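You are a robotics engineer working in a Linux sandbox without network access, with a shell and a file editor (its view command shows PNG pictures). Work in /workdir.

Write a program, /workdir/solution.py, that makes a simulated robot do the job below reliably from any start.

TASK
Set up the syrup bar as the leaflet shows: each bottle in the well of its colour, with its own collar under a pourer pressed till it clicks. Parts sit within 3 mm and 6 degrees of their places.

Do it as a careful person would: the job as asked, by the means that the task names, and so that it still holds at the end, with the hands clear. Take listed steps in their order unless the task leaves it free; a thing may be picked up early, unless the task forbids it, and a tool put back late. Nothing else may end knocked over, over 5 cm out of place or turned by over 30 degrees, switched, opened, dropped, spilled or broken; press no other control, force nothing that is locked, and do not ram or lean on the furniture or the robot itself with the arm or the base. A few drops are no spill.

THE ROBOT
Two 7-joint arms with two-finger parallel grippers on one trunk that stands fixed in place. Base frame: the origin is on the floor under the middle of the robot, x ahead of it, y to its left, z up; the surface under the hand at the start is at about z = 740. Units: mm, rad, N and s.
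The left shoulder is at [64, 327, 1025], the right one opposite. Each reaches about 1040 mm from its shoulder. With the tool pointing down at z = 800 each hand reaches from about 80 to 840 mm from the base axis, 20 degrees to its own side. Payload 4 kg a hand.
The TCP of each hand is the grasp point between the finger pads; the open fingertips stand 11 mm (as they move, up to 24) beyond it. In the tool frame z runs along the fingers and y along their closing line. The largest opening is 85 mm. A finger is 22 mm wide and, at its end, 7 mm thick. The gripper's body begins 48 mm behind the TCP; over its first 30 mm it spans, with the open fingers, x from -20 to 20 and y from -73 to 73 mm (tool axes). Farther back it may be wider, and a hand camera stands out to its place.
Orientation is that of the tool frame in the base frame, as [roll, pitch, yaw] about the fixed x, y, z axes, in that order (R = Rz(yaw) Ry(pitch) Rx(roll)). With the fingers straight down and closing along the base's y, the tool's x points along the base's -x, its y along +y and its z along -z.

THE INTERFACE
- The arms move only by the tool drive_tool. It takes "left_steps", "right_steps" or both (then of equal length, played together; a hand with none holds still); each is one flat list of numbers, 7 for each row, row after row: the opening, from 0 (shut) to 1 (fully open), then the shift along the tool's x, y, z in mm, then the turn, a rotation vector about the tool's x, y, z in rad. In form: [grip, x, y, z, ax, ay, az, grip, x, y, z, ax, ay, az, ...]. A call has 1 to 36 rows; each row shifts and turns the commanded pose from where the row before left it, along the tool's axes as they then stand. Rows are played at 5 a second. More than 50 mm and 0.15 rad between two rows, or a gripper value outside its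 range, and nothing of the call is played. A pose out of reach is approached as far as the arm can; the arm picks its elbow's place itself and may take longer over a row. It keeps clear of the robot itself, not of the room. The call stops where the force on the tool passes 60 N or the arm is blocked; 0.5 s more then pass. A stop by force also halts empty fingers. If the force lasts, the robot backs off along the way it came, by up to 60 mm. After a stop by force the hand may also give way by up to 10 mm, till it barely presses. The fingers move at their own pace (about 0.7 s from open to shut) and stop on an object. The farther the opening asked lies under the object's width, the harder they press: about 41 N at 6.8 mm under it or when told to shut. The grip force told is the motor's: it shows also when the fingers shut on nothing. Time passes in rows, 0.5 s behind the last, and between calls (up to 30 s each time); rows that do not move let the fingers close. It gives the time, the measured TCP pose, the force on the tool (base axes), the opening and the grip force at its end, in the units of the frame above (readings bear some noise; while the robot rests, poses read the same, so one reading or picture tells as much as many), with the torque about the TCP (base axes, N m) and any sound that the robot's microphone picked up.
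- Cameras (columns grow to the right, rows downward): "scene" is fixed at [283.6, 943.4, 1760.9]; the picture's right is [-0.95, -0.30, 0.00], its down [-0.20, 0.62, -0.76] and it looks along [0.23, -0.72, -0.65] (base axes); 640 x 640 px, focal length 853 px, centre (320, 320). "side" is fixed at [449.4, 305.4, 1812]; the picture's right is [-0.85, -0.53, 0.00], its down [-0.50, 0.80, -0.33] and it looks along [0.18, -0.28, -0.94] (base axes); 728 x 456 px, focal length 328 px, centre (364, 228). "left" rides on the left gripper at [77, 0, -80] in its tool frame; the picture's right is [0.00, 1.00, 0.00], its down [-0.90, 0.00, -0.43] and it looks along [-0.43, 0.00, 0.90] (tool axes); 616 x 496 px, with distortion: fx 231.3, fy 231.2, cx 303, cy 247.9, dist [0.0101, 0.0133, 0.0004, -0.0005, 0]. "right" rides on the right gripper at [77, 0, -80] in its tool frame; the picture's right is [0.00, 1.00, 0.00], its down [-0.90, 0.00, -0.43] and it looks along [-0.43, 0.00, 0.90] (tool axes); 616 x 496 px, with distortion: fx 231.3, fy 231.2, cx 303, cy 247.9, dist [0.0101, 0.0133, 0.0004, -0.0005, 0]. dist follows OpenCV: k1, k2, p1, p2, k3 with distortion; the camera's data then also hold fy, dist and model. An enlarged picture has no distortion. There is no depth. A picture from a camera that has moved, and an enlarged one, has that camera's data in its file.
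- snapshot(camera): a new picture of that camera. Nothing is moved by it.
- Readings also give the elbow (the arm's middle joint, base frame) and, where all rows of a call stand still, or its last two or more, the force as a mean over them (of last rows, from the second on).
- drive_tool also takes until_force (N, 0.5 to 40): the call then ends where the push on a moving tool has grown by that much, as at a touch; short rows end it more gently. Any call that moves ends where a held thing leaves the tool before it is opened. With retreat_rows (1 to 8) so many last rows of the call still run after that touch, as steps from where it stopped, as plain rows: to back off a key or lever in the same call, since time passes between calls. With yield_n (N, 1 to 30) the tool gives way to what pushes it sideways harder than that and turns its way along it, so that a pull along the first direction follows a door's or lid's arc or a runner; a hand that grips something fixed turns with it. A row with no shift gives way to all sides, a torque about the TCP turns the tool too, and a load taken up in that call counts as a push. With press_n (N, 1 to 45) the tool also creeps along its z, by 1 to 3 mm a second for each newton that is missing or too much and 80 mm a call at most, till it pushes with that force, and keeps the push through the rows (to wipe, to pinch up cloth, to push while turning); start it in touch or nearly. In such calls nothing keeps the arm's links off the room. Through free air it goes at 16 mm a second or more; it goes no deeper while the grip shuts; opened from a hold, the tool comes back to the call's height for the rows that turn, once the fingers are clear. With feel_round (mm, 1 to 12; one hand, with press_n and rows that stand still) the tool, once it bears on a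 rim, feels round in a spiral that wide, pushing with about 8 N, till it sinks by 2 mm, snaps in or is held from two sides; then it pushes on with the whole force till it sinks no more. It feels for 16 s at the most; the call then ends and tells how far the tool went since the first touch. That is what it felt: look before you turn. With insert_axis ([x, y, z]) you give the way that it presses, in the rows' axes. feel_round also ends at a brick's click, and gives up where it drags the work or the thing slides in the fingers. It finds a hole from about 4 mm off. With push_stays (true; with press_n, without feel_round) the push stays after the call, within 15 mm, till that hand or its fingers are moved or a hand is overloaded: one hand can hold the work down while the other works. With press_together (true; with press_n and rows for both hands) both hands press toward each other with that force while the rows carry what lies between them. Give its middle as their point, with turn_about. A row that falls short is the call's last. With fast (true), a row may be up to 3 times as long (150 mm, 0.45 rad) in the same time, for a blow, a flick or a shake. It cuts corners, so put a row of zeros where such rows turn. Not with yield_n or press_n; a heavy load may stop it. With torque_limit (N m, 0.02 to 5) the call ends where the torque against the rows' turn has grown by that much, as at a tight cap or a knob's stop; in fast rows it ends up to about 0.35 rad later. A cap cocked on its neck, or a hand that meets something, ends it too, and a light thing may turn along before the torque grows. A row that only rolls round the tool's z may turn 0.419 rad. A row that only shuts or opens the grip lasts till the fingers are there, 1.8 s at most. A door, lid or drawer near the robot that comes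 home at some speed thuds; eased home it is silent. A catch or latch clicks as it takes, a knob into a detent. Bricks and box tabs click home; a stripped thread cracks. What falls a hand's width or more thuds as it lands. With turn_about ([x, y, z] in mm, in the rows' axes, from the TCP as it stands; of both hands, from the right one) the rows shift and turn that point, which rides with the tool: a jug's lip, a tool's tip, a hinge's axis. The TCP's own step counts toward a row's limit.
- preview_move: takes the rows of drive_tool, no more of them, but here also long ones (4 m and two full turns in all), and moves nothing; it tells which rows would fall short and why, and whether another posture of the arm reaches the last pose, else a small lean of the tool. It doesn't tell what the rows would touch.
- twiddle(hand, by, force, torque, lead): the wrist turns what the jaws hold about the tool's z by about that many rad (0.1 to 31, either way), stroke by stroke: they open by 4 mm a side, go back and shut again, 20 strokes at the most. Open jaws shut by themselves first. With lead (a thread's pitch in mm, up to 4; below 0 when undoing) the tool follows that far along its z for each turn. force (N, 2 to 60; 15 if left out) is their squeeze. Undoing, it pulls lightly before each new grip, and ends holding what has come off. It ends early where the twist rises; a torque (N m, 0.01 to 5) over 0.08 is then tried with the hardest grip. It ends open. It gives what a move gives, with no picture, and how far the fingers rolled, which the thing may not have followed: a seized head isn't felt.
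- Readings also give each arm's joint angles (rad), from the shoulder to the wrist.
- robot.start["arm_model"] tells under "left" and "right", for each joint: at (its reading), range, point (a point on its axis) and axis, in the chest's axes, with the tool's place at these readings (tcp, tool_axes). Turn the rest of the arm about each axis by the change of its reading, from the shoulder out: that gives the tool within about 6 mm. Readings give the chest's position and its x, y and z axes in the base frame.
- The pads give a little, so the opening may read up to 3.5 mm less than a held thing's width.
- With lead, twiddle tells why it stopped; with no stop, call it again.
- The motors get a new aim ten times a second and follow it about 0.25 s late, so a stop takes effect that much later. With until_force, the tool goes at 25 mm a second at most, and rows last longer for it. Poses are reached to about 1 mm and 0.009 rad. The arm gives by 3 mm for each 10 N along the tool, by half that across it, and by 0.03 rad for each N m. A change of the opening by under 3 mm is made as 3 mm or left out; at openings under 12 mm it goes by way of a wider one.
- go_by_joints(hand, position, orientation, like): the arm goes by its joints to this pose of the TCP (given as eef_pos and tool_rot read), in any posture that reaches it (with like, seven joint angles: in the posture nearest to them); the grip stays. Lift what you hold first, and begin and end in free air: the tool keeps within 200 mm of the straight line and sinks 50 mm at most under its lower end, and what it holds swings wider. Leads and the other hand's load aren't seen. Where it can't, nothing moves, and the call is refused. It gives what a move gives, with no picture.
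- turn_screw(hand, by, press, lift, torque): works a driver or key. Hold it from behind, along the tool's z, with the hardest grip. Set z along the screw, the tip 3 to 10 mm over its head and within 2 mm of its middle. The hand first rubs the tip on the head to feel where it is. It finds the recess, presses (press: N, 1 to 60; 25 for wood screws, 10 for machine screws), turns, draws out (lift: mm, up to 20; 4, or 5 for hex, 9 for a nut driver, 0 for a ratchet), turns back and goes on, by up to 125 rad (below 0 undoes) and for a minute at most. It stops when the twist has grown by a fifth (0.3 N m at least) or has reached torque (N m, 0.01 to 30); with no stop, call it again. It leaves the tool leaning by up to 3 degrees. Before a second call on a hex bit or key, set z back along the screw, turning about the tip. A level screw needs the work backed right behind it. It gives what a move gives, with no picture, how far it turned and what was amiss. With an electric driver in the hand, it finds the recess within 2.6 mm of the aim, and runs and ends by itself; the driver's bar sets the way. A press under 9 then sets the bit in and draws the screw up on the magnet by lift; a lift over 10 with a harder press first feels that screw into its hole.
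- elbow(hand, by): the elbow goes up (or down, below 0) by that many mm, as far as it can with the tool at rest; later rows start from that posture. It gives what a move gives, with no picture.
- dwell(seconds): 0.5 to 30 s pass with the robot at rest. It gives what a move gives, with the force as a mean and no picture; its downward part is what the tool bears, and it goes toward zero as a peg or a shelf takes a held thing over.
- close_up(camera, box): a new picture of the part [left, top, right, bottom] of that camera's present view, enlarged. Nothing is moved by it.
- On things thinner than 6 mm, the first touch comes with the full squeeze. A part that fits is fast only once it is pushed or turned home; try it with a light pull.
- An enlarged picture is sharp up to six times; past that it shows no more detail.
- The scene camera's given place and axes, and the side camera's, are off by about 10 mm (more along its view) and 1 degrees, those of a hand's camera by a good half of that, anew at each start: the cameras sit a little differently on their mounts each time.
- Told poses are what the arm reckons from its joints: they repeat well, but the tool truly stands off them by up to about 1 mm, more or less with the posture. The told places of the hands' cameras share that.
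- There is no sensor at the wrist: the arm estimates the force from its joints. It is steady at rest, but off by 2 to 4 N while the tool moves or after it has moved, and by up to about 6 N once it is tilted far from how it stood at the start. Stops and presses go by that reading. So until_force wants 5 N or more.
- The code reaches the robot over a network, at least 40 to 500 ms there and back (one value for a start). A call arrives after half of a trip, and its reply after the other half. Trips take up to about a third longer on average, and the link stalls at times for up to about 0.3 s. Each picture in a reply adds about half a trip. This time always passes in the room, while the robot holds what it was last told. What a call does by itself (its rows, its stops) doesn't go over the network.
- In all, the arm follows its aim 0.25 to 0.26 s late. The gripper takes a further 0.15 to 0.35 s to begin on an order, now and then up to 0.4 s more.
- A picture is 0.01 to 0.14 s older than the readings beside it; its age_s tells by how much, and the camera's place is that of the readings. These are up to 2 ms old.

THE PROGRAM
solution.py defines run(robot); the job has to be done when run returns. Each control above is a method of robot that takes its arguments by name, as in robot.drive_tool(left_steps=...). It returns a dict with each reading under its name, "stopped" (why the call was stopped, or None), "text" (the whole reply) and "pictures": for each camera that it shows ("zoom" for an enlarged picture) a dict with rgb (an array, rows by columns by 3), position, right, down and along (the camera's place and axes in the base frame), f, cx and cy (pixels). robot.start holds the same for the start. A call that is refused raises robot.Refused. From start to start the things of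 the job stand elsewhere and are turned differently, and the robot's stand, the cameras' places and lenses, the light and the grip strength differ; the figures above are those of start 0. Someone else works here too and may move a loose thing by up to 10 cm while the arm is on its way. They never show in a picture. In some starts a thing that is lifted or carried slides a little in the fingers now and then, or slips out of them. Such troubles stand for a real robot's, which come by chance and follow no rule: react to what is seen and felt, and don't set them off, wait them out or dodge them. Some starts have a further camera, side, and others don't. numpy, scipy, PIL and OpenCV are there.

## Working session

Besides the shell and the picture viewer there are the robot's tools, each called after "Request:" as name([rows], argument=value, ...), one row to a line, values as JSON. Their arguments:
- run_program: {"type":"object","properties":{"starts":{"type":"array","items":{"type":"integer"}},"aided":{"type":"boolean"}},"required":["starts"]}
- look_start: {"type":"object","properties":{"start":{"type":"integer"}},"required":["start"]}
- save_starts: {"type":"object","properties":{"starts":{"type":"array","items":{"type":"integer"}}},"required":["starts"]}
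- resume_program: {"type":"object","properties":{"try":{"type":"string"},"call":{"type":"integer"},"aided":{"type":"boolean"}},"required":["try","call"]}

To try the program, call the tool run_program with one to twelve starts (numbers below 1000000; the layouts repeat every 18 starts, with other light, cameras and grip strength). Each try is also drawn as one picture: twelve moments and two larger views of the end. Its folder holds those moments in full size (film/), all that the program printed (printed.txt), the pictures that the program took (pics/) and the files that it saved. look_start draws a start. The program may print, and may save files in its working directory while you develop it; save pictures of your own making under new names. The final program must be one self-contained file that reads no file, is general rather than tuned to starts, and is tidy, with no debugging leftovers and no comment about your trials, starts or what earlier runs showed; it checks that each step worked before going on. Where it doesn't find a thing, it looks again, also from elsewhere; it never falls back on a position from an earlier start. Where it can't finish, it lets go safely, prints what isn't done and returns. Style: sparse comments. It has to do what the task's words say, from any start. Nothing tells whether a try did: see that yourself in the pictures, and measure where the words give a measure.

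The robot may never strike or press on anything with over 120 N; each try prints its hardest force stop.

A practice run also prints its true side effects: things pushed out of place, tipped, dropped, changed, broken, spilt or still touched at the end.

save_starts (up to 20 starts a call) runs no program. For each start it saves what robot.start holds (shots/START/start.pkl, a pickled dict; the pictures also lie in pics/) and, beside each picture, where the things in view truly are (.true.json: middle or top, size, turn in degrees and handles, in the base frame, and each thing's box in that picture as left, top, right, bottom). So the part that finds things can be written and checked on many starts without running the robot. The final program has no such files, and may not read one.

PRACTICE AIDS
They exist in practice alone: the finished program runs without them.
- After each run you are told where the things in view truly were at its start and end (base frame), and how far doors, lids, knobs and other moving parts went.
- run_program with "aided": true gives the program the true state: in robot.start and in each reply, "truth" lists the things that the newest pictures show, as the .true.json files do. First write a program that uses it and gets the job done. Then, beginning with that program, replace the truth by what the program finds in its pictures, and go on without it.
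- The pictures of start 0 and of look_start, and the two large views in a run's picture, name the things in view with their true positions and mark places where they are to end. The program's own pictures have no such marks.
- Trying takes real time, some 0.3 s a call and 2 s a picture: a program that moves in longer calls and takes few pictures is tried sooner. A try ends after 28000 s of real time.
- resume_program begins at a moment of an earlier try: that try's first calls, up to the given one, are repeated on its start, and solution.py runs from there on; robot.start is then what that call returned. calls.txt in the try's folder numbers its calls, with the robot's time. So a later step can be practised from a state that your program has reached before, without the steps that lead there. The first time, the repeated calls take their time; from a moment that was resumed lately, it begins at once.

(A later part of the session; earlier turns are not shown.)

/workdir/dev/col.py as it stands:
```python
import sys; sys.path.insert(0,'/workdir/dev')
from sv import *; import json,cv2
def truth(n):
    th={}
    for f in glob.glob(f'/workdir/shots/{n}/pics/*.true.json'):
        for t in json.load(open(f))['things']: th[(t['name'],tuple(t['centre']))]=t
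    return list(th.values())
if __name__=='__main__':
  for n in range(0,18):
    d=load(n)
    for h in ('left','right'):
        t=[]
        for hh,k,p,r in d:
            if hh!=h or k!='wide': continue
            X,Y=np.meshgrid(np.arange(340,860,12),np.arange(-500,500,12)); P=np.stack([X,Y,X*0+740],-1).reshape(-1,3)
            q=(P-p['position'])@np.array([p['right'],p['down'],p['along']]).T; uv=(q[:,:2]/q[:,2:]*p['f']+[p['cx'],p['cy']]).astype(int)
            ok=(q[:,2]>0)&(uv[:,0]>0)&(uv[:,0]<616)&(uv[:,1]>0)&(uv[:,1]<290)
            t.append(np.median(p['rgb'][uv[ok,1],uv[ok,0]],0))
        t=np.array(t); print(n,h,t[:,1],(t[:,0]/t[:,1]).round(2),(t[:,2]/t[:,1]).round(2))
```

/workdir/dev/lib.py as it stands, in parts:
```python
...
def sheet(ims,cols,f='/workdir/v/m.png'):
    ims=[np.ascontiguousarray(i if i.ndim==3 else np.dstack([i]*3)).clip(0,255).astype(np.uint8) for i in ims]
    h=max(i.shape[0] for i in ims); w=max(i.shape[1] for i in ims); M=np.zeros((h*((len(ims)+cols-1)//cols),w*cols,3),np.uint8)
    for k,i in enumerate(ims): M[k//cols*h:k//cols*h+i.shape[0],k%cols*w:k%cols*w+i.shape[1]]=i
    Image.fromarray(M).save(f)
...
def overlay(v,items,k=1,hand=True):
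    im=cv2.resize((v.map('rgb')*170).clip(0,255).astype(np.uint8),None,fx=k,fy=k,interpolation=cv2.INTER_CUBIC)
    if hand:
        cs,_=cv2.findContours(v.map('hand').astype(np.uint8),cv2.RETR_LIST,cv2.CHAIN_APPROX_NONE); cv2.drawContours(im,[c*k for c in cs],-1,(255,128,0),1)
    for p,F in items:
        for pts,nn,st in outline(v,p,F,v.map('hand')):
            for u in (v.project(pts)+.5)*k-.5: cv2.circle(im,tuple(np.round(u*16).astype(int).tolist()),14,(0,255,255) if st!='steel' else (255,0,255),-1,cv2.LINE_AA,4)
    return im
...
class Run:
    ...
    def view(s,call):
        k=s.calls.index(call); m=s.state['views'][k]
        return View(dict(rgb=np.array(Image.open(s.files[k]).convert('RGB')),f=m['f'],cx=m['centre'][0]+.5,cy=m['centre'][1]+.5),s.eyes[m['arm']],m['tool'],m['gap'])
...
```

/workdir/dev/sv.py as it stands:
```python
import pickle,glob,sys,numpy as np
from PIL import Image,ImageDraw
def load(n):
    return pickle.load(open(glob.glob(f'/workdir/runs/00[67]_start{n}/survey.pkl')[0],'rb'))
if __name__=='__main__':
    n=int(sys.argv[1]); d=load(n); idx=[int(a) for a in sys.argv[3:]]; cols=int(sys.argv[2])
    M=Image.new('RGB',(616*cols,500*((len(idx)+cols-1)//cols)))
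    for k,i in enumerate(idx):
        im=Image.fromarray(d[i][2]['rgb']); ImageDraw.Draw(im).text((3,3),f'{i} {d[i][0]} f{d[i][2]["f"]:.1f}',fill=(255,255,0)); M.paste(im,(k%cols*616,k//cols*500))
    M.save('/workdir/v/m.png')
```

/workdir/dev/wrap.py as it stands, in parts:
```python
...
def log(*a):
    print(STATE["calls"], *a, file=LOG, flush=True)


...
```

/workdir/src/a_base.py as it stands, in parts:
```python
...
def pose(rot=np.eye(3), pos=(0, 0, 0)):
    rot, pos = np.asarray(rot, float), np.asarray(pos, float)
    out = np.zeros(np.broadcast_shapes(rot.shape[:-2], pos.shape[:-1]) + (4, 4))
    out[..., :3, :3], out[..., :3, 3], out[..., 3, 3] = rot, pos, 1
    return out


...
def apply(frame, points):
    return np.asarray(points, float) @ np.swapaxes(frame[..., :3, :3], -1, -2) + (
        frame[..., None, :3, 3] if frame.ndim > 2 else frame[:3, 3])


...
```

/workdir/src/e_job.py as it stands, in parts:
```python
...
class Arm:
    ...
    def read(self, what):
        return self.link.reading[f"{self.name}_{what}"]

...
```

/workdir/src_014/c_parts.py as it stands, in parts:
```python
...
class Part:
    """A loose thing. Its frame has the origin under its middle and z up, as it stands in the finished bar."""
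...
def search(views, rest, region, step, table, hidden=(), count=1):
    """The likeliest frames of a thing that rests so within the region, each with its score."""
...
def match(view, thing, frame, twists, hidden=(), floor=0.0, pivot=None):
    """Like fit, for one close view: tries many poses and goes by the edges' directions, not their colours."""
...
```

Request:
run_program(starts=[1,2,3,4], aided=true)

```text
start 1: the program ran to its end; ended at 1366 s after 747 calls; force stops 0; side effects: none; picture: runs/015_start1/film.png
truly, at the start (base frame, mm): red syrup bottle middle [622.0, 385.0, 814.0], turned 89.0 degrees; red collar middle [447.0, 285.0, 746.0], turned 167.0 degrees; yellow syrup bottle middle [852.0, 491.0, 814.0], turned -145.0 degrees; yellow collar middle [497.0, -261.0, 746.0], turned 158.0 degrees; green syrup bottle middle [755.0, 385.0, 814.0], turned 108.0 degrees; green collar middle [719.0, 499.0, 746.0], turned 10.0 degrees; purple syrup bottle middle [493.0, 428.0, 814.0], turned 92.0 degrees; purple collar middle [824.0, 165.0, 746.0], turned -26.0 degrees; blue syrup bottle middle [530.0, 325.0, 814.0], turned -138.0 degrees; blue collar middle [393.0, 129.0, 746.0], turned -162.0 degrees; white straw cup middle [541.0, -85.0, 800.0], turned -101.0 degrees; sign post middle [703.0, -364.0, 844.0], turned -100.0 degrees; sign post middle [768.0, -375.0, 844.0], turned -100.0 degrees; pink sign middle [795.0, -148.0, 765.0], turned -99.0 degrees; black pourer middle [778.0, 84.0, 756.0], turned -135.0 degrees; black pourer middle [555.0, 12.0, 756.0], turned -137.0 degrees
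truly, at the end (base frame, mm): red syrup bottle middle [680.0, 230.0, 820.0], turned 89.0 degrees; red collar middle [681.0, 230.0, 874.0], turned -145.0 degrees; yellow syrup bottle middle [680.0, 157.0, 820.0], turned -142.0 degrees; yellow collar middle [680.0, 158.0, 874.0], turned -160.0 degrees; green syrup bottle middle [680.0, 86.0, 820.0], turned 95.0 degrees; green collar middle [680.0, 86.0, 874.0], turned -16.0 degrees; purple syrup bottle middle [679.0, 13.0, 820.0], turned 56.0 degrees; purple collar middle [680.0, 13.0, 874.0], turned -39.0 degrees; blue syrup bottle middle [680.0, -58.0, 820.0], turned -124.0 degrees; blue collar middle [680.0, -58.0, 874.0], turned -140.0 degrees; white straw cup middle [541.0, -85.0, 800.0], turned -101.0 degrees; sign post middle [703.0, -364.0, 844.0], turned -100.0 degrees; sign post middle [768.0, -375.0, 844.0], turned -100.0 degrees; pink sign middle [795.0, -148.0, 765.0], turned -99.0 degrees; black pourer middle [778.0, 84.0, 756.0], turned -135.0 degrees; black pourer middle [680.0, 230.0, 906.0], turned 106.0 degrees
note: the fingers missed the yellow collar
note: there is no way to place the pourer
note: there is no way to place the pourer
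note: there is no way to place the pourer
note: there is no way to place the pourer
note: there is no way to place the pourer
note: there is no way to place the pourer
note: there is no way to place the pourer
Stopped: there is no way to place the pourer.
Not done: pourer, cup, post, post, sign.
calls 747 clock 1365.5 real 1017 surveys 8

start 2: the program ran to its end; ended at 1299 s after 720 calls; force stops 0; side effects: none; picture: runs/015_start2/film.png
truly, at the start (base frame, mm): red syrup bottle middle [766.0, 213.0, 814.0], turned 96.0 degrees; red collar middle [828.0, 121.0, 746.0], turned -92.0 degrees; yellow syrup bottle middle [553.0, -4.0, 814.0], turned 59.0 degrees; yellow collar middle [802.0, -68.0, 746.0], turned 177.0 degrees; green syrup bottle middle [660.0, 406.0, 814.0], turned -41.0 degrees; green collar middle [702.0, 319.0, 746.0], turned -56.0 degrees; purple syrup bottle middle [902.0, 254.0, 814.0], turned 22.0 degrees; purple collar middle [505.0, 180.0, 746.0], turned 30.0 degrees; blue syrup bottle middle [548.0, 292.0, 814.0], turned -106.0 degrees; blue collar middle [400.0, -201.0, 746.0], turned 83.0 degrees; white straw cup middle [418.0, -457.0, 800.0], turned 7.0 degrees; sign post middle [633.0, -462.0, 844.0], turned -79.0 degrees; sign post middle [698.0, -449.0, 844.0], turned -79.0 degrees; pink sign middle [782.0, -336.0, 765.0], turned 16.0 degrees; black pourer middle [487.0, -158.0, 756.0], turned 25.0 degrees; black pourer middle [402.0, -30.0, 756.0], turned -43.0 degrees
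truly, at the end (base frame, mm): red syrup bottle middle [681.0, 130.0, 820.0], turned 96.0 degrees; red collar middle [681.0, 130.0, 874.0], turned -91.0 degrees; yellow syrup bottle middle [680.0, 58.0, 820.0], turned 71.0 degrees; yellow collar middle [680.0, 59.0, 874.0], turned -141.0 degrees; green syrup bottle middle [680.0, -14.0, 820.0], turned -56.0 degrees; green collar middle [681.0, -14.0, 874.0], turned -80.0 degrees; purple syrup bottle middle [681.0, -87.0, 820.0], turned 23.0 degrees; purple collar middle [681.0, -87.0, 874.0], turned 7.0 degrees; blue syrup bottle middle [680.0, -158.0, 820.0], turned -94.0 degrees; blue collar middle [680.0, -158.0, 874.0], turned 141.0 degrees; white straw cup middle [680.0, -231.0, 806.0], turned -30.0 degrees; sign post middle [736.0, -194.0, 850.0], turned -55.0 degrees; sign post middle [736.0, 94.0, 850.0], turned -67.0 degrees; pink sign middle [736.0, -51.0, 961.0], turned 90.0 degrees; black pourer middle [680.0, 58.0, 906.0], turned 168.0 degrees; black pourer middle [681.0, 130.0, 906.0], turned -179.0 degrees
note: the green bottle slipped out
note: the blue bottle slipped out
note: the fingers missed the pourer
The syrup bar is set up.
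calls 720 clock 1299.0 real 978 surveys 4

start 3: the program ran to its end; ended at 1409 s after 775 calls; force stops 0; side effects: none; picture: runs/015_start3/film.png
truly, at the start (base frame, mm): red syrup bottle middle [575.0, 104.0, 814.0], turned -91.0 degrees; red collar middle [794.0, 108.0, 746.0], turned 78.0 degrees; yellow syrup bottle middle [450.0, 144.0, 814.0], turned -159.0 degrees; yellow collar middle [571.0, -226.0, 746.0], turned 27.0 degrees; green syrup bottle middle [589.0, 350.0, 814.0], turned -93.0 degrees; green collar middle [497.0, 243.0, 746.0], turned -26.0 degrees; purple syrup bottle middle [355.0, -126.0, 814.0], turned 167.0 degrees; purple collar middle [509.0, -308.0, 746.0], turned 177.0 degrees; blue syrup bottle middle [900.0, 122.0, 814.0], turned 60.0 degrees; blue collar middle [493.0, -117.0, 746.0], turned -18.0 degrees; white straw cup middle [857.0, -467.0, 800.0], turned 85.0 degrees; sign post middle [639.0, -518.0, 844.0], turned -116.0 degrees; sign post middle [699.0, -546.0, 844.0], turned -116.0 degrees; pink sign middle [650.0, -445.0, 765.0], turned 0.0 degrees; black pourer middle [477.0, 77.0, 756.0], turned -178.0 degrees; black pourer middle [595.0, -398.0, 756.0], turned 177.0 degrees
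truly, at the end (base frame, mm): red syrup bottle middle [680.0, 30.0, 820.0], turned -91.0 degrees; red collar middle [680.0, 30.0, 874.0], turned 54.0 degrees; yellow syrup bottle middle [680.0, -42.0, 820.0], turned 173.0 degrees; yellow collar middle [680.0, -42.0, 874.0], turned 40.0 degrees; green syrup bottle middle [680.0, -113.0, 820.0], turned -93.0 degrees; green collar middle [680.0, -114.0, 874.0], turned -50.0 degrees; purple syrup bottle middle [680.0, -187.0, 820.0], turned 143.0 degrees; purple collar middle [680.0, -186.0, 874.0], turned 178.0 degrees; blue syrup bottle middle [680.0, -258.0, 820.0], turned 36.0 degrees; blue collar middle [680.0, -257.0, 874.0], turned -31.0 degrees; white straw cup middle [680.0, -330.0, 806.0], turned 133.0 degrees; sign post middle [736.0, -295.0, 850.0], turned -104.0 degrees; sign post middle [736.0, -7.0, 850.0], turned -80.0 degrees; pink sign middle [735.0, -150.0, 961.0], turned -90.0 degrees; black pourer middle [680.0, -42.0, 906.0], turned -114.0 degrees; black pourer middle [680.0, -258.0, 906.0], turned -79.0 degrees
note: the pourer slipped out
note: the pourer is not where it was
note: the pourer is not where it was
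The syrup bar is set up.
calls 775 clock 1408.5 real 992 surveys 4

start 4: the program ran to its end; ended at 909 s after 640 calls; force stops 0; side effects: none; picture: runs/015_start4/film.png
truly, at the start (base frame, mm): red syrup bottle middle [801.0, 293.0, 814.0], turned -99.0 degrees; red collar middle [404.0, 91.0, 746.0], turned -132.0 degrees; yellow syrup bottle middle [671.0, 321.0, 814.0], turned 4.0 degrees; yellow collar middle [439.0, -162.0, 746.0], turned -100.0 degrees; green syrup bottle middle [505.0, 129.0, 814.0], turned 10.0 degrees; green collar middle [430.0, -5.0, 746.0], turned 66.0 degrees; purple syrup bottle middle [784.0, 116.0, 814.0], turned 46.0 degrees; purple collar middle [566.0, -97.0, 746.0], turned -40.0 degrees; blue syrup bottle middle [588.0, 246.0, 814.0], turned -54.0 degrees; blue collar middle [567.0, 33.0, 746.0], turned 140.0 degrees; white straw cup middle [812.0, -179.0, 800.0], turned -117.0 degrees; sign post middle [615.0, -449.0, 844.0], turned -106.0 degrees; sign post middle [679.0, -468.0, 844.0], turned -106.0 degrees; pink sign middle [724.0, -338.0, 765.0], turned -176.0 degrees; black pourer middle [494.0, 53.0, 756.0], turned 6.0 degrees; black pourer middle [577.0, 161.0, 756.0], turned -95.0 degrees
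truly, at the end (base frame, mm): red syrup bottle middle [680.0, 130.0, 820.0], turned -99.0 degrees; red collar middle [681.0, 130.0, 874.0], turned -121.0 degrees; yellow syrup bottle middle [680.0, 58.0, 820.0], turned -20.0 degrees; yellow collar middle [680.0, 58.0, 874.0], turned -75.0 degrees; green syrup bottle middle [680.0, -15.0, 820.0], turned -2.0 degrees; green collar middle [680.0, -15.0, 874.0], turned 18.0 degrees; purple syrup bottle middle [680.0, -86.0, 820.0], turned 34.0 degrees; purple collar middle [680.0, -86.0, 874.0], turned -3.0 degrees; blue syrup bottle middle [680.0, -158.0, 820.0], turned -78.0 degrees; blue collar middle [680.0, -158.0, 874.0], turned 128.0 degrees; white straw cup middle [681.0, -230.0, 806.0], turned -95.0 degrees; sign post middle [736.0, -195.0, 850.0], turned -82.0 degrees; sign post middle [736.0, 94.0, 850.0], turned -95.0 degrees; pink sign middle [736.0, -51.0, 961.0], turned 90.0 degrees; black pourer middle [680.0, -158.0, 906.0], turned -168.0 degrees; black pourer middle [680.0, -15.0, 906.0], turned -156.0 degrees
note: the sign was not carried to its place
The syrup bar is set up.
calls 640 clock 908.5 real 713 surveys 2
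```

```bash
cd /workdir; cat > dev/lg.py <<'EOF'
import sys,glob,re
f=glob.glob(f'/workdir/runs/{sys.argv[1]}/log.txt')[0]; L=open(f).read().splitlines()
def short(l):
    l=re.sub(r' q \[.*?\]','',l); l=re.sub(r'\s+',' ',l).replace('[ ','[').replace(' ]',']').replace("{'until_force': ","{uf").replace(' {}','').replace(' []','')
    l=re.sub(r"'insert_axis': \[.*?\]",'',l); l=l.replace('the force on the tool changed by as much as was asked','TOUCH'); l=re.sub(r'; the commanded pose.*?["\']','',l)
    return l[:260]
if len(sys.argv)>3:
    a,b=int(sys.argv[2]),int(sys.argv[3])
    for l in L:
        m=re.match(r'\d+',l)
        if m and a<=int(m[0])<=b and 'around' not in l and ('seen' not in l or len(sys.argv)>4 and sys.argv[4] in l): print(short(l))
else:
    for l in L:
        if re.search(sys.argv[2] if len(sys.argv)>2 else 'FAILURE|SLID|no way|Traceback|preview',l): print(short(l))
EOF
for s in 1 2 3 4; do echo == $s; python3 dev/lg.py 015_start$s; done
```

```text
== 1
188 FAILURE the fingers missed the yellow collar
274 in hand [0. -0.1 -0.1] 0.0 0.81 loose [-0.7 -0.1 -1.7] 2.6 0.96 SLID
455 FAILURE there is no way to place the pourer
503 FAILURE there is no way to place the pourer
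551 FAILURE there is no way to place the pourer
599 FAILURE there is no way to place the pourer
647 FAILURE there is no way to place the pourer
695 FAILURE there is no way to place the pourer
743 FAILURE there is no way to place the pourer
== 2
104 FAILURE the green bottle slipped out
164 FAILURE the blue bottle slipped out
429 in hand [0.3 0.1 0.] 0.1 0.73 loose [-3.2 0.1 0.1] 2.6 0.92 SLID
543 FAILURE the fingers missed the pourer
594 preview: right hand would fall short: row 10, 11, 12, 13 (row 10: joint 1, 6 at its end (1 is at the shoulder); short by 19.0 mm and 0.105 rad; another posture of the arm reaches the last pose)
594 no way False
== 3
272 in hand [-0.2 -0.5 -0.] 0.0 0.65 loose [0.8 -0.5 3.3] 4.2 0.8 SLID
346 FAILURE the pourer slipped out
405 in hand [-0.4 0.7 -0.4] 0.0 0.55 loose [2.3 0.7 -3.] 4.9 0.8 SLID
453 FAILURE the pourer is not where it was
584 FAILURE the pourer is not where it was
758 in hand [0.5 0.7 0.9] 0.4 0.53 loose [-4.3 0.7 0.9] 1.9 0.85 SLID
770 no way True
== 4
432 in hand [-0. -0. -0.] 0.0 0.74 loose [-2.8 -0. -0.8] 4.2 0.9 SLID
547 in hand [-0.2 -0. -0.1] 0.1 0.62 loose [10.9 -0. 1.4] 5.8 0.84 SLID
551 in hand [0.3 -0. 0.2] 0.1 0.73 loose [5.1 -0. 2.2] 3.6 0.91 SLID
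558 FAILURE the sign was not carried to its place
619 in hand [0.2 0.5 0.3] 0.4 0.7 loose [7.3 0.5 -1.4] 4.1 0.84 SLID
622 in hand [-0.2 -0.1 -0.2] 0.2 0.65 loose [7.3 -0.1 1.8] 5.1 0.79 SLID
624 in hand [-0.4 -0.4 -0.2] 0.3 0.78 loose [0.4 -0.4 2.7] 2.9 1.0 SLID
635 no way True
```

```bash
cd /workdir; python3 dev/lg.py 015_start2 94 105; echo; python3 dev/lg.py 015_start2 152 165; echo;  python3 dev/lg.py 015_start3 336 347; echo; python3 dev/lg.py 015_start1 180 189; echo;  python3 dev/lg.py 015_start4 540 560
```

```text
96 left 2 at [657.4 405.3 948.4] [0.1 9.9 -0.2] err [-0.4 0.1 -0.4] F [0.7, 0.0, 1.1] gap 84.8
97 inspect green bottle [0. -0.1 0.] 0.0 0.89 colour 1.0 [0. 0.] at [659.8 405.1 739.7]
98 left 2 at [657.4 405.4 948.4] [0.1 9.9 -0.2] err [-0.3 0.2 -0.3] F [0.7, -0.3, 1.2] gap 42.0
99 left 3 at [657.7 405.3 921.3] [0.2 9.9 0.2] err [-0.2 0.2 -0.5] F [0.7, 1.0, 1.1] gap 42.0
100 left 7 {uf8} at [658.1 405.4 888.4] [0.2 9.9 0.2] err [0.2 0.3 -0.4] F [0.7, 0.1, 0.5] gap 42.0
101 left 2 at [658.2 405.3 888.9] [0.2 9.9 0.2] err [0.3 0.1 0.2] F [1.2, 0.1, 0.6] gap 24.1
102 in hand [0.1 0.5 -0.1] 0.2 0.91 loose [0.1 0.5 -0.1] 0.2 0.91 
103 left 4 at [657.7 405.2 931.2] [0.2 9.9 0.2] err [-0.2 0.1 0.4] F [0.0, 0.2, -3.1] gap 24.1
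104 left 26 at [657.3 405.2 1092.5] [0.2 10.2 0.2] err [-20.9 418.8 153.6] F [0.1, 0.1, 0.3] gap 0.0 ['heard: thud', 'stopped in row 6 (left hand): the held thing left the tool]
104 FAILURE the green bottle slipped out
105 left 4 at [656.9 405.1 1134.3] [0.2 10.2 0.2] err [-0.4 -0.1 -0.2] F [1.7, 1.8, -0.9] gap 0.0

152 leaflet [888. -14. 739.7] 1.4111063480377197
152 block [666.4 -455.6 739.7] 0.7449541814618269
152 == checkpoint 255.8
152 plan blue bottle right 0.61 direct pick [543.6 286.7 889.7] [48. 28. -0.] 42.0 place [675.6 -163. 895.7] [48. 28. -0.] 36.0
154 right 20 at [544.1 286.4 950.6] [48. 28.1 -0.] err [0.5 -0.3 0.9] F [-1.1, 0.3, 0.2] gap 85.1
157 right 2 at [544. 286.4 950.9] [48. 28.1 -0.] err [0.4 -0.3 1.2] F [-1.1, 0.0, 0.2] gap 85.1
158 inspect blue bottle [-0.1 0.7 0.] 0.0 0.87 colour 1.0 [0.2 -0.1] at [547.7 292.1 739.7]
159 right 2 at [544.1 286.4 950.9] [48. 28.1 -0.] err [0.4 -0.2 0.9] F [-1.1, 0.1, 0.2] gap 42.3
160 right 3 at [543.5 287.5 923.2] [48. 28.1 -0.] err [0.1 0.2 0.5] F [-1.8, 1.0, 0.8] gap 42.3
161 right 7 {uf8} at [543.7 287.6 889.] [48. 28.1 -0.] err [0.3 0.3 -0.7] F [-1.6, -0.2, 2.0] gap 42.3
162 right 2 at [543.6 288. 889.8] [47.9 28.1 0.1] err [0.1 0.6 0.3] F [-1.5, -0.5, 1.9] gap 24.1
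163 in hand [0.1 -0.2 -0.2] 0.1 0.89 loose [1.1 -0.2 -1.] 0.2 0.91 
164 right 4 at [542.9 287.8 930.9] [48. 27.9 0.] err [-0.5 0.5 -0.8] F [-1.4, 1.2, 0.6] gap 0.0 ['stopped in row 4 (right hand): the held thing left the tool]
164 FAILURE the blue bottle slipped out
165 right 4 at [542.4 287.6 973.7] [48. 27.9 0.] err [-0.5 -0.2 0.8] F [-1.0, 0.3, -0.6] gap 0.0

338 right 5 at [580.8 -386.4 830.7] [177. -11.8 36.] err [0.5 -0.3 -0.4] F [0.8, 0.7, -3.0] gap 84.8
339 inspect pourer [-0.2 -0. 0.] 0.7 0.84 colour 0.97 [0.1 0.] at [618.4 -399.3 755.9]
340 right 2 at [580.9 -386.5 831.1] [176.9 -11.9 36.] err [0.5 -0.4 0.1] F [0.6, 0.6, -3.1] gap 25.2
341 right 3 at [580. -386.2 801.4] [177.4 -11.9 36.] err [0.1 0.4 0.1] F [-0.5, 0.2, -2.1] gap 25.2
342 right 7 {uf8} at [580.4 -387.4 771.6] [177.4 -11.9 36.] err [0.5 -0.8 0.5] F [0.6, 1.3, -0.9] gap 25.2
343 right 2 at [580.6 -387.4 772.1] [177.4 -12. 36.] err [0.6 -0.6 0.9] F [0.8, 1.3, -0.4] gap 9.6
344 in hand [0.1 -0.6 0.1] 0.1 0.78 loose [0.1 -0.6 0.1] 0.1 0.76 
345 right 4 at [580. -386.8 813.5] [177.4 -12. 36.] err [0.1 -0.2 0.4] F [-0.7, 0.8, -2.7] gap 9.6
346 right 43 at [579.7 -386.9 932.4] [177.5 -12.1 35.9] err [101.4 -222.9 142.8] F [-0.5, 0.1, -0.9] gap 0.0 ['stopped in row 5 (right hand): the held thing left the tool]
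346 FAILURE the pourer slipped out
347 right 4 at [579.5 -386.8 974.3] [177.5 -12.1 36.] err [-0.2 0.1 -0.1] F [-0.9, 0.7, -2.7] gap 0.0

182 left 5 at [496.8 -258.9 825.3] [-47.9 10.2 0.2] err [0.6 0. -0.7] F [1.5, 0.7, 1.9] gap 85.3
183 inspect yellow collar [0.3 -0.5 0.] 0.0 0.92 colour 0.97 [0.1 -0.1] at [497.5 -260.5 740.6]
184 left 2 at [496.5 -259. 825.6] [-48. 10.2 0.2] err [0.1 -0.1 -0.2] F [1.5, 0.7, 1.8] gap 54.3
185 left 3 at [496.4 -259.5 800.2] [-48. 10.2 0.2] err [-0.1 -0. -0.8] F [1.2, 1.2, 1.9] gap 54.3
186 left 7 {uf8} at [496.6 -259.7 765.6] [-48. 9.8 -0.] err [0.1 -0.2 -0.4] F [1.4, -0.3, 0.5] gap 54.3
187 left 2 at [496.6 -259.4 765.8] [-48. 9.9 -0.] err [0.1 0.1 -0.1] F [1.6, 0.6, 0.6] gap 0.0
188 left 2 at [496.7 -259.5 766.] [-48. 9.9 -0.] err [0.1 -0. 0.1] F [1.6, 0.6, 0.6] gap 54.8
188 FAILURE the fingers missed the yellow collar
189 left 5 at [497. -259.5 846.1] [-48. 9.9 -0.] err [0.3 0. 0.1] F [1.1, 0.6, 0.4] gap 54.8

541 right 5 at [427.8 -39.8 850.1] [-0.1 -42. -0.2] err [-0.5 0.2 -0.2] F [0.9, 0.4, 2.3] gap 85.0 ['stops so far: 1']
542 inspect sign [1.4 -0. 0.] 0.4 0.92 colour 1.0 [-1.8 0.] at [421.4 -40. 740.1]
543 right 2 at [427.8 -39.7 850.1] [-0.2 -42.2 0.1] err [-0.4 0.2 -0.1] F [1.0, -0.1, 1.8] gap 26.5 ['stops so far: 1']
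544 right 3 at [429.3 -40. 820.4] [0.3 -42.1 0.1] err [-0.4 -0. -0.2] F [0.4, -1.0, 1.7] gap 26.5 ['stops so far: 1']
545 right 7 {uf8} at [429.7 -39.8 789.8] [0.3 -42.2 0.1] err [0. 0.2 -0.5] F [0.7, 0.4, 2.5] gap 26.5 ['stops so far: 1']
546 right 2 at [429.8 -39.8 790.] [0.3 -42.1 0.1] err [0.1 0.1 -0.2] F [0.9, 0.5, 2.5] gap 8.2 ['stops so far: 1']
547 in hand [-0.2 -0. -0.1] 0.1 0.62 loose [10.9 -0. 1.4] 5.8 0.84 SLID
548 right 4 at [429.7 -39.8 831.9] [0.3 -42.2 0.1] err [0. 0.2 -0.4] F [1.6, -1.3, 0.8] gap 8.2 ['stops so far: 1']
549 right 3 at [429.4 -39.7 847.4] [0.3 -42.1 0.1] err [-0.3 0.1 0.5] F [1.0, -0.1, 0.4] gap 8.2 ['stops so far: 1']
550 right 3 at [430.2 -40.6 831.8] [0.3 -42.1 0.1] err [0.4 -0.6 -0.2] F [0.2, -0.6, 1.0] gap 8.2 ['stops so far: 1']
551 in hand [0.3 -0. 0.2] 0.1 0.73 loose [5.1 -0. 2.2] 3.6 0.91 SLID
552 right 3 at [431.3 -39.9 836.8] [0.3 -45.5 0.2] err [0.4 0.1 0.3] F [0.0, -0.8, -0.6] gap 8.2 ['stops so far: 1']
553 in hand [-0.1 -0.1 -0.1] 0.1 0.88 loose [-0.4 -0.1 -0.1] 1.4 0.91 
554 right 9 {uf6} at [431. -39.3 793.4] [0.3 -44.8 0.1] err [0.1 0.9 1.] F [-0.6, 0.1, 4.9] gap 8.2 ['stops so far: 1']
555 right 2 at [431.4 -39.3 792.6] [0.2 -45.3 -0.1] err [0.4 0. -0.8] F [0.7, -0.2, 3.8] gap 26.1 ['stops so far: 1']
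556 right 4 at [431.1 -39.9 834.2] [0.5 -46.1 -0.2] err [-0.3 -0.6 -0.4] F [0.9, -0.1, 1.1] gap 26.1 ['stops so far: 1']
557 right 3 at [430.3 -40. 850.] [0.5 -41.8 0.1] err [0.6 -0. -0.3] F [0.5, 0.3, 1.0] gap 26.1 ['stops so far: 1']
558 right 2 at [430.3 -40. 849.9] [0.5 -41.8 0.1] err [0.5 -0. -0.3] F [0.5, 0.5, 1.0] gap 85.0 ['stops so far: 1']
558 FAILURE the sign was not carried to its place
559 right 5 at [430.6 -40. 929.8] [0.4 -41.7 0.2] err [0.3 0. -0.1] F [0.8, 0.0, 1.0] gap 85.0 ['stops so far: 1']
560 right 2 at [430.7 -40. 929.5] [0.5 -41.8 0.1] err [0.3 0. -0.4] F [0.8, 0.1, 0.8] gap 85.0 ['stops so far: 1']
```

```bash
cd /workdir; grep -n -m1 "stops so far" runs/015_start4/log.txt | cut -c1-500; python3 dev/lg.py 015_start4 497 539 | grep -v "^5[0-9][0-9] .* 2 at" | cut -c1-200 | tail -32; for s in 1 2 3; do grep -c "stops so far" runs/015_start$s/log.txt; done
```

```text
398:361   right 6 {'press_n': 38, 'insert_axis': [-0.36813281054438163, 0.0005510334020929625, 0.9297730530419154]} at [686.3  61.3 927.9] [30.  21.9  0. ] err [ 1.3  0.6 -0.5] F [0.5, -0.3, 3.7] gap 15.6 q [ 23.  51. -22.  55.  23.  55. -14.] ['heard: snap', 'stops so far: 1', 'stopped in row 6 (right hand): the arm was blocked (hand on something outside); the commanded pose is now the measured one']
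498 right 10 at [673. -469.8 991.3] [11.6 28. -0.1] err [-0.9 -0.1 -0.1] F [0.9, 0.7, 1.0] gap 85.0 ['stops so far: 1']
502 inspect post [-0.2 0.5 0.] 0.0 0.92 colour 0.46 [0.1 0.1] at [678.5 -468.2 740.1]
504 right 3 at [673.9 -469.2 962.8] [12. 28. -0.1] err [0.2 0. 0.1] F [0.2, 0.7, 2.8] gap 32.4 ['stops so far: 1']
505 right 7 {uf8} at [674. -469. 931.1] [12. 28. -0.1] err [0.3 0.2 -0.3] F [1.5, 0.8, 2.1] gap 32.4 ['stops so far: 1']
507 in hand [0.1 -0.2 0.2] 0.1 0.95 loose [0.1 -0.2 0.2] 0.1 0.95 
508 right 4 at [673.7 -469.2 973.5] [12. 28. -0.1] err [0. 0. 0.1] F [0.2, 1.4, 0.6] gap 14.0 ['stops so far: 1']
509 right 35 at [732.6 91.1 981.8] [24.1 27.9 0.1] err [0.3 -0.7 0.7] F [0.6, 0.2, 1.6] gap 13.7 ['stops so far: 1']
510 in hand [0.4 -0.2 0.2] 0.1 0.99 loose [0.5 -0.2 0.1] 0.1 0.99 
510 rack offset [0. 0.] nan
512 right 9 {uf6} at [731.8 91.5 936.9] [24.2 28. 0.1] err [-0.3 -0.2 2.8] F [-0.4, -0.3, 5.4] gap 13.7 ['stops so far: 1']
512 remaining -0.2 -0.2
514 right 4 at [731.1 91.4 975.7] [23.6 28. 0.1] err [-0.7 0. -1.5] F [0.5, -0.5, 0.6] gap 26.5 ['stops so far: 1']
515 right 3 at [731.5 92.2 996.5] [23.6 28. 0.1] err [-0.5 0.5 -0.9] F [0.6, 0.7, 0.9] gap 26.5 ['stops so far: 1']
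517 confirm post [0. 0.2 0.] 0.1 0.97
517 rack offset [-0. 0.2] 0.95
517 == checkpoint 744.1
517 plan sign right 3.18 relay pick [724.8 -338.5 789.1] [4. 0. -0.] 26.0 place [420. -40. 789.1] [0. 0. -0.] 20.0
519 right 18 at [724.6 -339.5 920.7] [4.4 0.1 -0.1] err [-0.2 -1. 0.6] F [-0.1, -0.6, 0.5] gap 85.0 ['stops so far: 1']
522 right 5 at [725.2 -338.8 848.9] [4.1 -0.1 -0.1] err [0.4 -0.3 -0.2] F [0.2, 0.5, 1.2] gap 85.0 ['stops so far: 1']
523 inspect sign [-0.4 0.3 0.] 0.1 0.88 colour 0.95 [-0.4 -0.1] at [724.5 -338.2 740.1]
525 right 3 at [724. -338. 819.6] [4.1 -0.1 -0.1] err [-0.5 0.2 0.2] F [0.1, 1.2, 1.6] gap 26.5 ['stops so far: 1']
526 right 7 {uf8} at [723.9 -338.7 789.8] [4.1 -0.1 -0.1] err [-0.6 -0.5 0.7] F [-0.6, 0.7, 2.0] gap 26.5 ['stops so far: 1']
528 in hand [0.1 0.1 0.1] 0.2 0.91 loose [0.4 0.1 0.5] 0.4 0.92 
529 right 4 at [724.4 -338.1 831.1] [4.1 -0.1 -0.1] err [-0.1 0.1 0.] F [0.1, 0.4, 0.5] gap 8.2 ['stops so far: 1']
530 right 29 at [419.2 -39.4 804.2] [0.1 0. -0.] err [-0.2 0.6 -0.8] F [1.1, -0.4, 1.0] gap 8.2 ['stops so far: 1']
531 in hand [-0.2 -0.1 0.2] 0.1 0.95 loose [-0.5 -0.1 -0.9] 1.0 0.95 
532 right 4 {uf6} at [419.4 -40.1 789.5] [-0. 0.1 -0.1] err [-0.2 0. 1.3] F [0.8, -0.3, 2.4] gap 8.2 ['stops so far: 1']
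534 right 4 at [419.8 -40.8 830.7] [-0. 0.2 -0.] err [0.4 -0.7 -0.8] F [0.9, 0.2, 0.5] gap 19.9 ['stops so far: 1']
535 right 3 at [420.3 -40.1 848.5] [-0. 0.2 -0.] err [0.3 -0.1 -0.6] F [0.3, 0.7, 1.1] gap 19.9 ['stops so far: 1']
536 == checkpoint 773.5
536 plan sign right 2.04 direct pick [428.3 -40. 790.3] [0. -42. -0.] 26.0 place [736.3 -58.8 986.3] [-90. -42. -0.] 20.0
538 right 14 at [428.2 -40.1 920.] [-0.1 -41.9 -0.2] err [-0.1 -0.1 -0.1] F [0.9, 1.0, 0.4] gap 85.0 ['stops so far: 1']
0
140
0
```

```bash
cd /workdir; cat > dev/ev.py <<'EOF'
from lib import *
def true_mid(kind): return {'bottle':74,'collar':6,'pourer':24,'cup':60,'post':104,'sign':25}[kind]
def compare(r,call,kind,colour,F):
    tt=[t for t in r.state['truth'].get(call,[]) if t['name'].endswith(kind) and (not colour or t['name'].startswith(colour))]
    mid=apply(F,[0,0,true_mid(kind)])
    if not tt: return None
    t=min(tt,key=lambda t:np.linalg.norm(mid-t['centre']))
    if np.linalg.norm(mid-t['centre'])>30: return None
    return mid-t['centre'],np.degrees(np.arccos(np.clip(F[2,2],-1,1))),t['tilt']
if __name__=='__main__':
  for name in sys.argv[2:]:
    r=Run(name); print('==',name)
    for call,kind,colour,F,what,start,share,pivot in r.state['fits']:
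        if what!=sys.argv[1]: continue
        a,b=compare(r,call,kind,colour,F),compare(r,call,kind,colour,start)
        if a is None or b is None: continue
        if max(np.linalg.norm(a[0]),np.linalg.norm(b[0]))>2.2 or max(abs(a[1]-a[2]),abs(b[1]-b[2]))>1.6:
            print(call,kind,round(share,2),'prior err',b[0].round(0),'tilt',round(b[1]),'true',b[2],'| fit err',a[0].round(0),'tilt',round(a[1]))
EOF
cd dev; python3 ev.py hand 015_start1 015_start2 015_start3 015_start4
```

```text
== 015_start1
147 bottle 0.93 prior err [0. 1. 2.] tilt 0 true 0 | fit err [0. 1. 2.] tilt 0
274 collar 0.81 prior err [ 1. -0. -2.] tilt 0 true 2 | fit err [-1.  0. -1.] tilt 3
== 015_start2
== 015_start3
758 sign 0.53 prior err [ 1.  0. -0.] tilt 0 true 0 | fit err [-2. -1.  2.] tilt 2
== 015_start4
148 bottle 0.83 prior err [ 0. -0.  4.] tilt 0 true 0 | fit err [ 0. -0.  4.] tilt 0
547 sign 0.62 prior err [1. 0. 0.] tilt 0 true 0 | fit err [ 6.  0. -8.] tilt 6
551 sign 0.73 prior err [ 2. -1. -0.] tilt 0 true 0 | fit err [ 2. -1. -5.] tilt 3
553 sign 0.88 prior err [ 2.  0. -6.] tilt 0 true 3 | fit err [ 2.  0. -6.] tilt 0
619 sign 0.7 prior err [-1. -1.  0.] tilt 0 true 0 | fit err [ 4. -1. -4.] tilt 4
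622 sign 0.65 prior err [-0.  1. -0.] tilt 0 true 0 | fit err [-0. -1. -7.] tilt 5
624 sign 0.78 prior err [ 0. -1. -7.] tilt 0 true 5 | fit err [ 1. -0. -9.] tilt 3
626 sign 0.93 prior err [ 0.  0. -9.] tilt 0 true 3 | fit err [ 0.  0. -9.] tilt 0
```

```bash
cd /workdir/dev; cat > pv.py <<'EOF'
from lib import *
cols=int(sys.argv[1]); w=int(sys.argv[2]); ims=[]
for a in sys.argv[3:]:
    if '_' in a: r=Run(a); continue
    prior=a.endswith('p'); c=int(a.rstrip('pn')); v=r.view(c); items=[]
    for call,kind,colour,F,what,start,*_ in r.state.get('fits',[]):
        if call==c and not a.endswith('n'): items=[(Part(kind,colour),start if prior else F)]
    im=overlay(v,items,hand=not a.endswith('n'))
    im=cv2.resize(im,(w,int(w*500/616)),interpolation=cv2.INTER_AREA); cv2.putText(im,f'{a} f{v.f:.0f}',(3,14),0,.5,(255,255,0),1); ims.append(im)
sheet(ims,cols)
EOF
python3 pv.py 3 560 015_start4 547p 547 528p 619p 619 015_start3 758p
```

```text
(no output)
```

View /workdir/v/m.png

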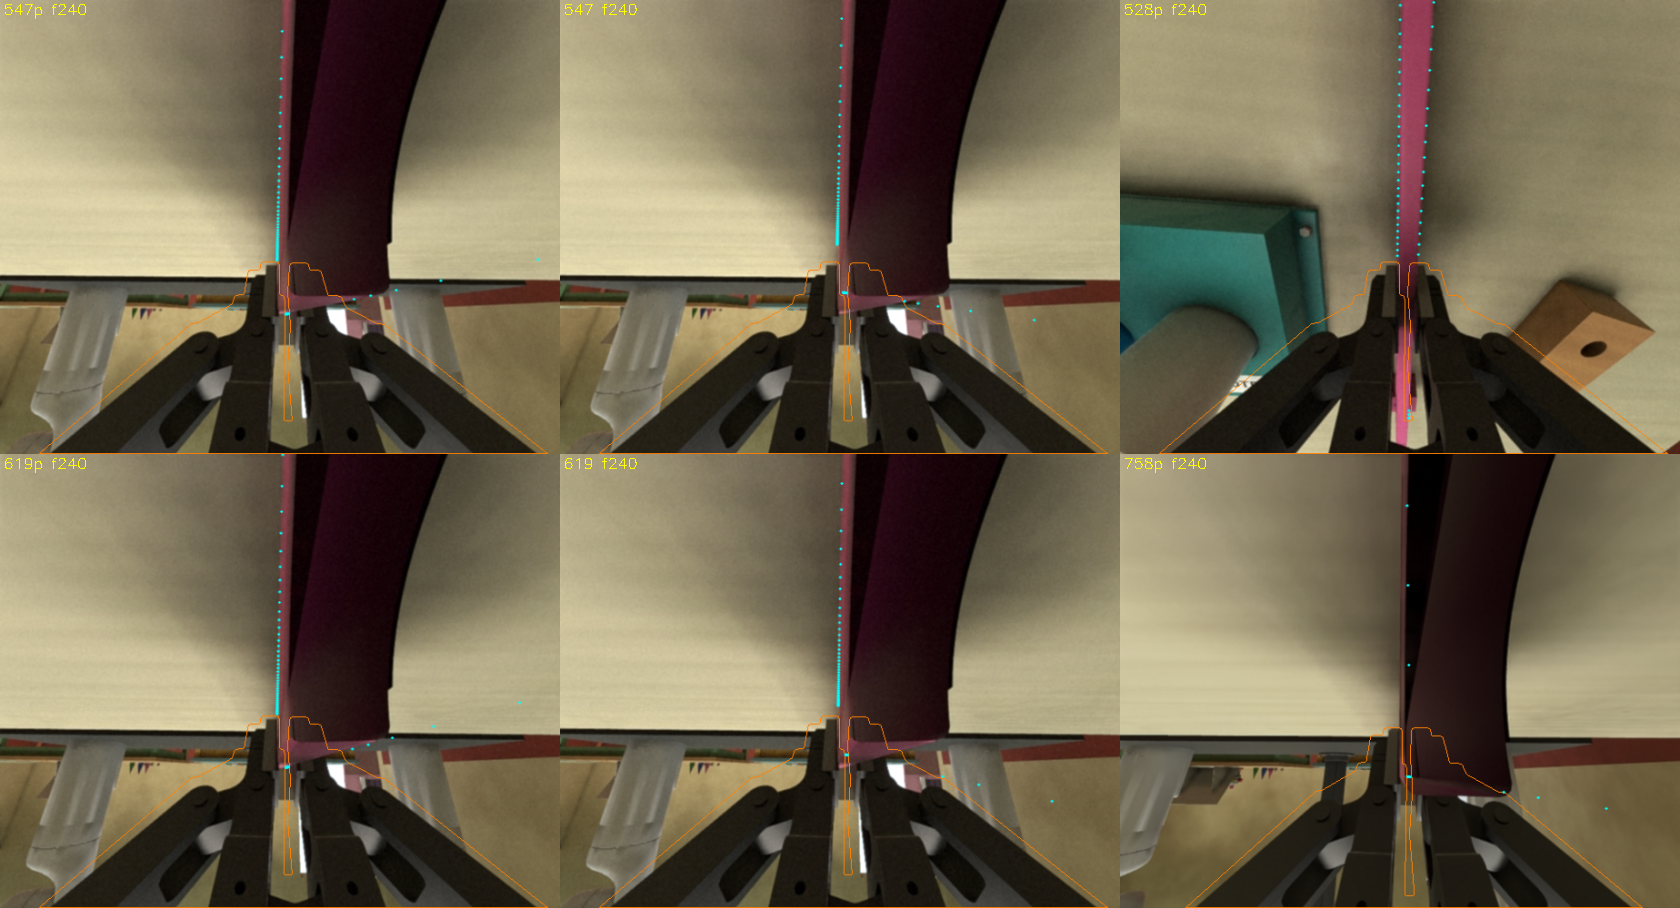

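```bash
cd /workdir/dev; cat > t9.py <<'EOF'
from lib import *
from ev import true_mid
for name in sys.argv[1:]:
    r=Run(name); ref=None; out=[]
    for call,kind,colour,F,what,start,share,pivot in r.state['fits']:
        if what=='inspect': ref=None
        if what!='hand': continue
        m=r.state['views'][r.calls.index(call)]
        tt=[t for t in r.state['truth'].get(call,[]) if t['name'].endswith(kind) and (not colour or t['name'].startswith(colour))]
        mid=apply(start,[0,0,true_mid(kind)]); tt=[t for t in tt if np.linalg.norm(mid-t['centre'])<40]
        if not tt: continue
        t=tt[0]; loc=apply(np.linalg.inv(m['tool']),t['centre']); dt=t['tilt']-np.degrees(np.arccos(np.clip(start[2,2],-1,1)))
        if ref is None: ref=loc; continue
        d=m['tool'][:3,:3]@(loc-ref)
        if np.linalg.norm(d)>1.6 or abs(dt)>1.5: out.append(f'{call} {kind} {d.round(0)} dtilt {dt:.0f}')
    print(name,out)
EOF
python3 t9.py 015_start1 015_start2 015_start3 015_start4; python3 lg.py 015_start1 490 503 pourer | tail -4; python3 pv.py 3 560 015_start1 $(python3 -c "
from lib import *
r=Run('015_start1'); print(*[str(c)+'n' for c in r.calls if 456<c<503][-12:])")
```

```text
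015_start1 ['147 bottle [-1. -1. -2.] dtilt -0', '274 collar [-1.  1.  3.] dtilt 2', '276 collar [-1.  1.  3.] dtilt 1']
015_start2 []
015_start3 []
015_start4 ['148 bottle [ 0. -0. -4.] dtilt -0', '553 sign [-0.  0.  1.] dtilt 3', '624 sign [-1. -0.  1.] dtilt 5', '626 sign [-0. -1.  0.] dtilt 3']
503 block [735.5 -369.3 740.6] 0.7707380826051291
503 seen pourer [(0.91, 795.5, 101.6, 0), (0.55, 790.1, 96.1, 1), (0.34, 770.7, 114.0, 0)]
503 == checkpoint 921.9
503 FAILURE there is no way to place the pourer
```

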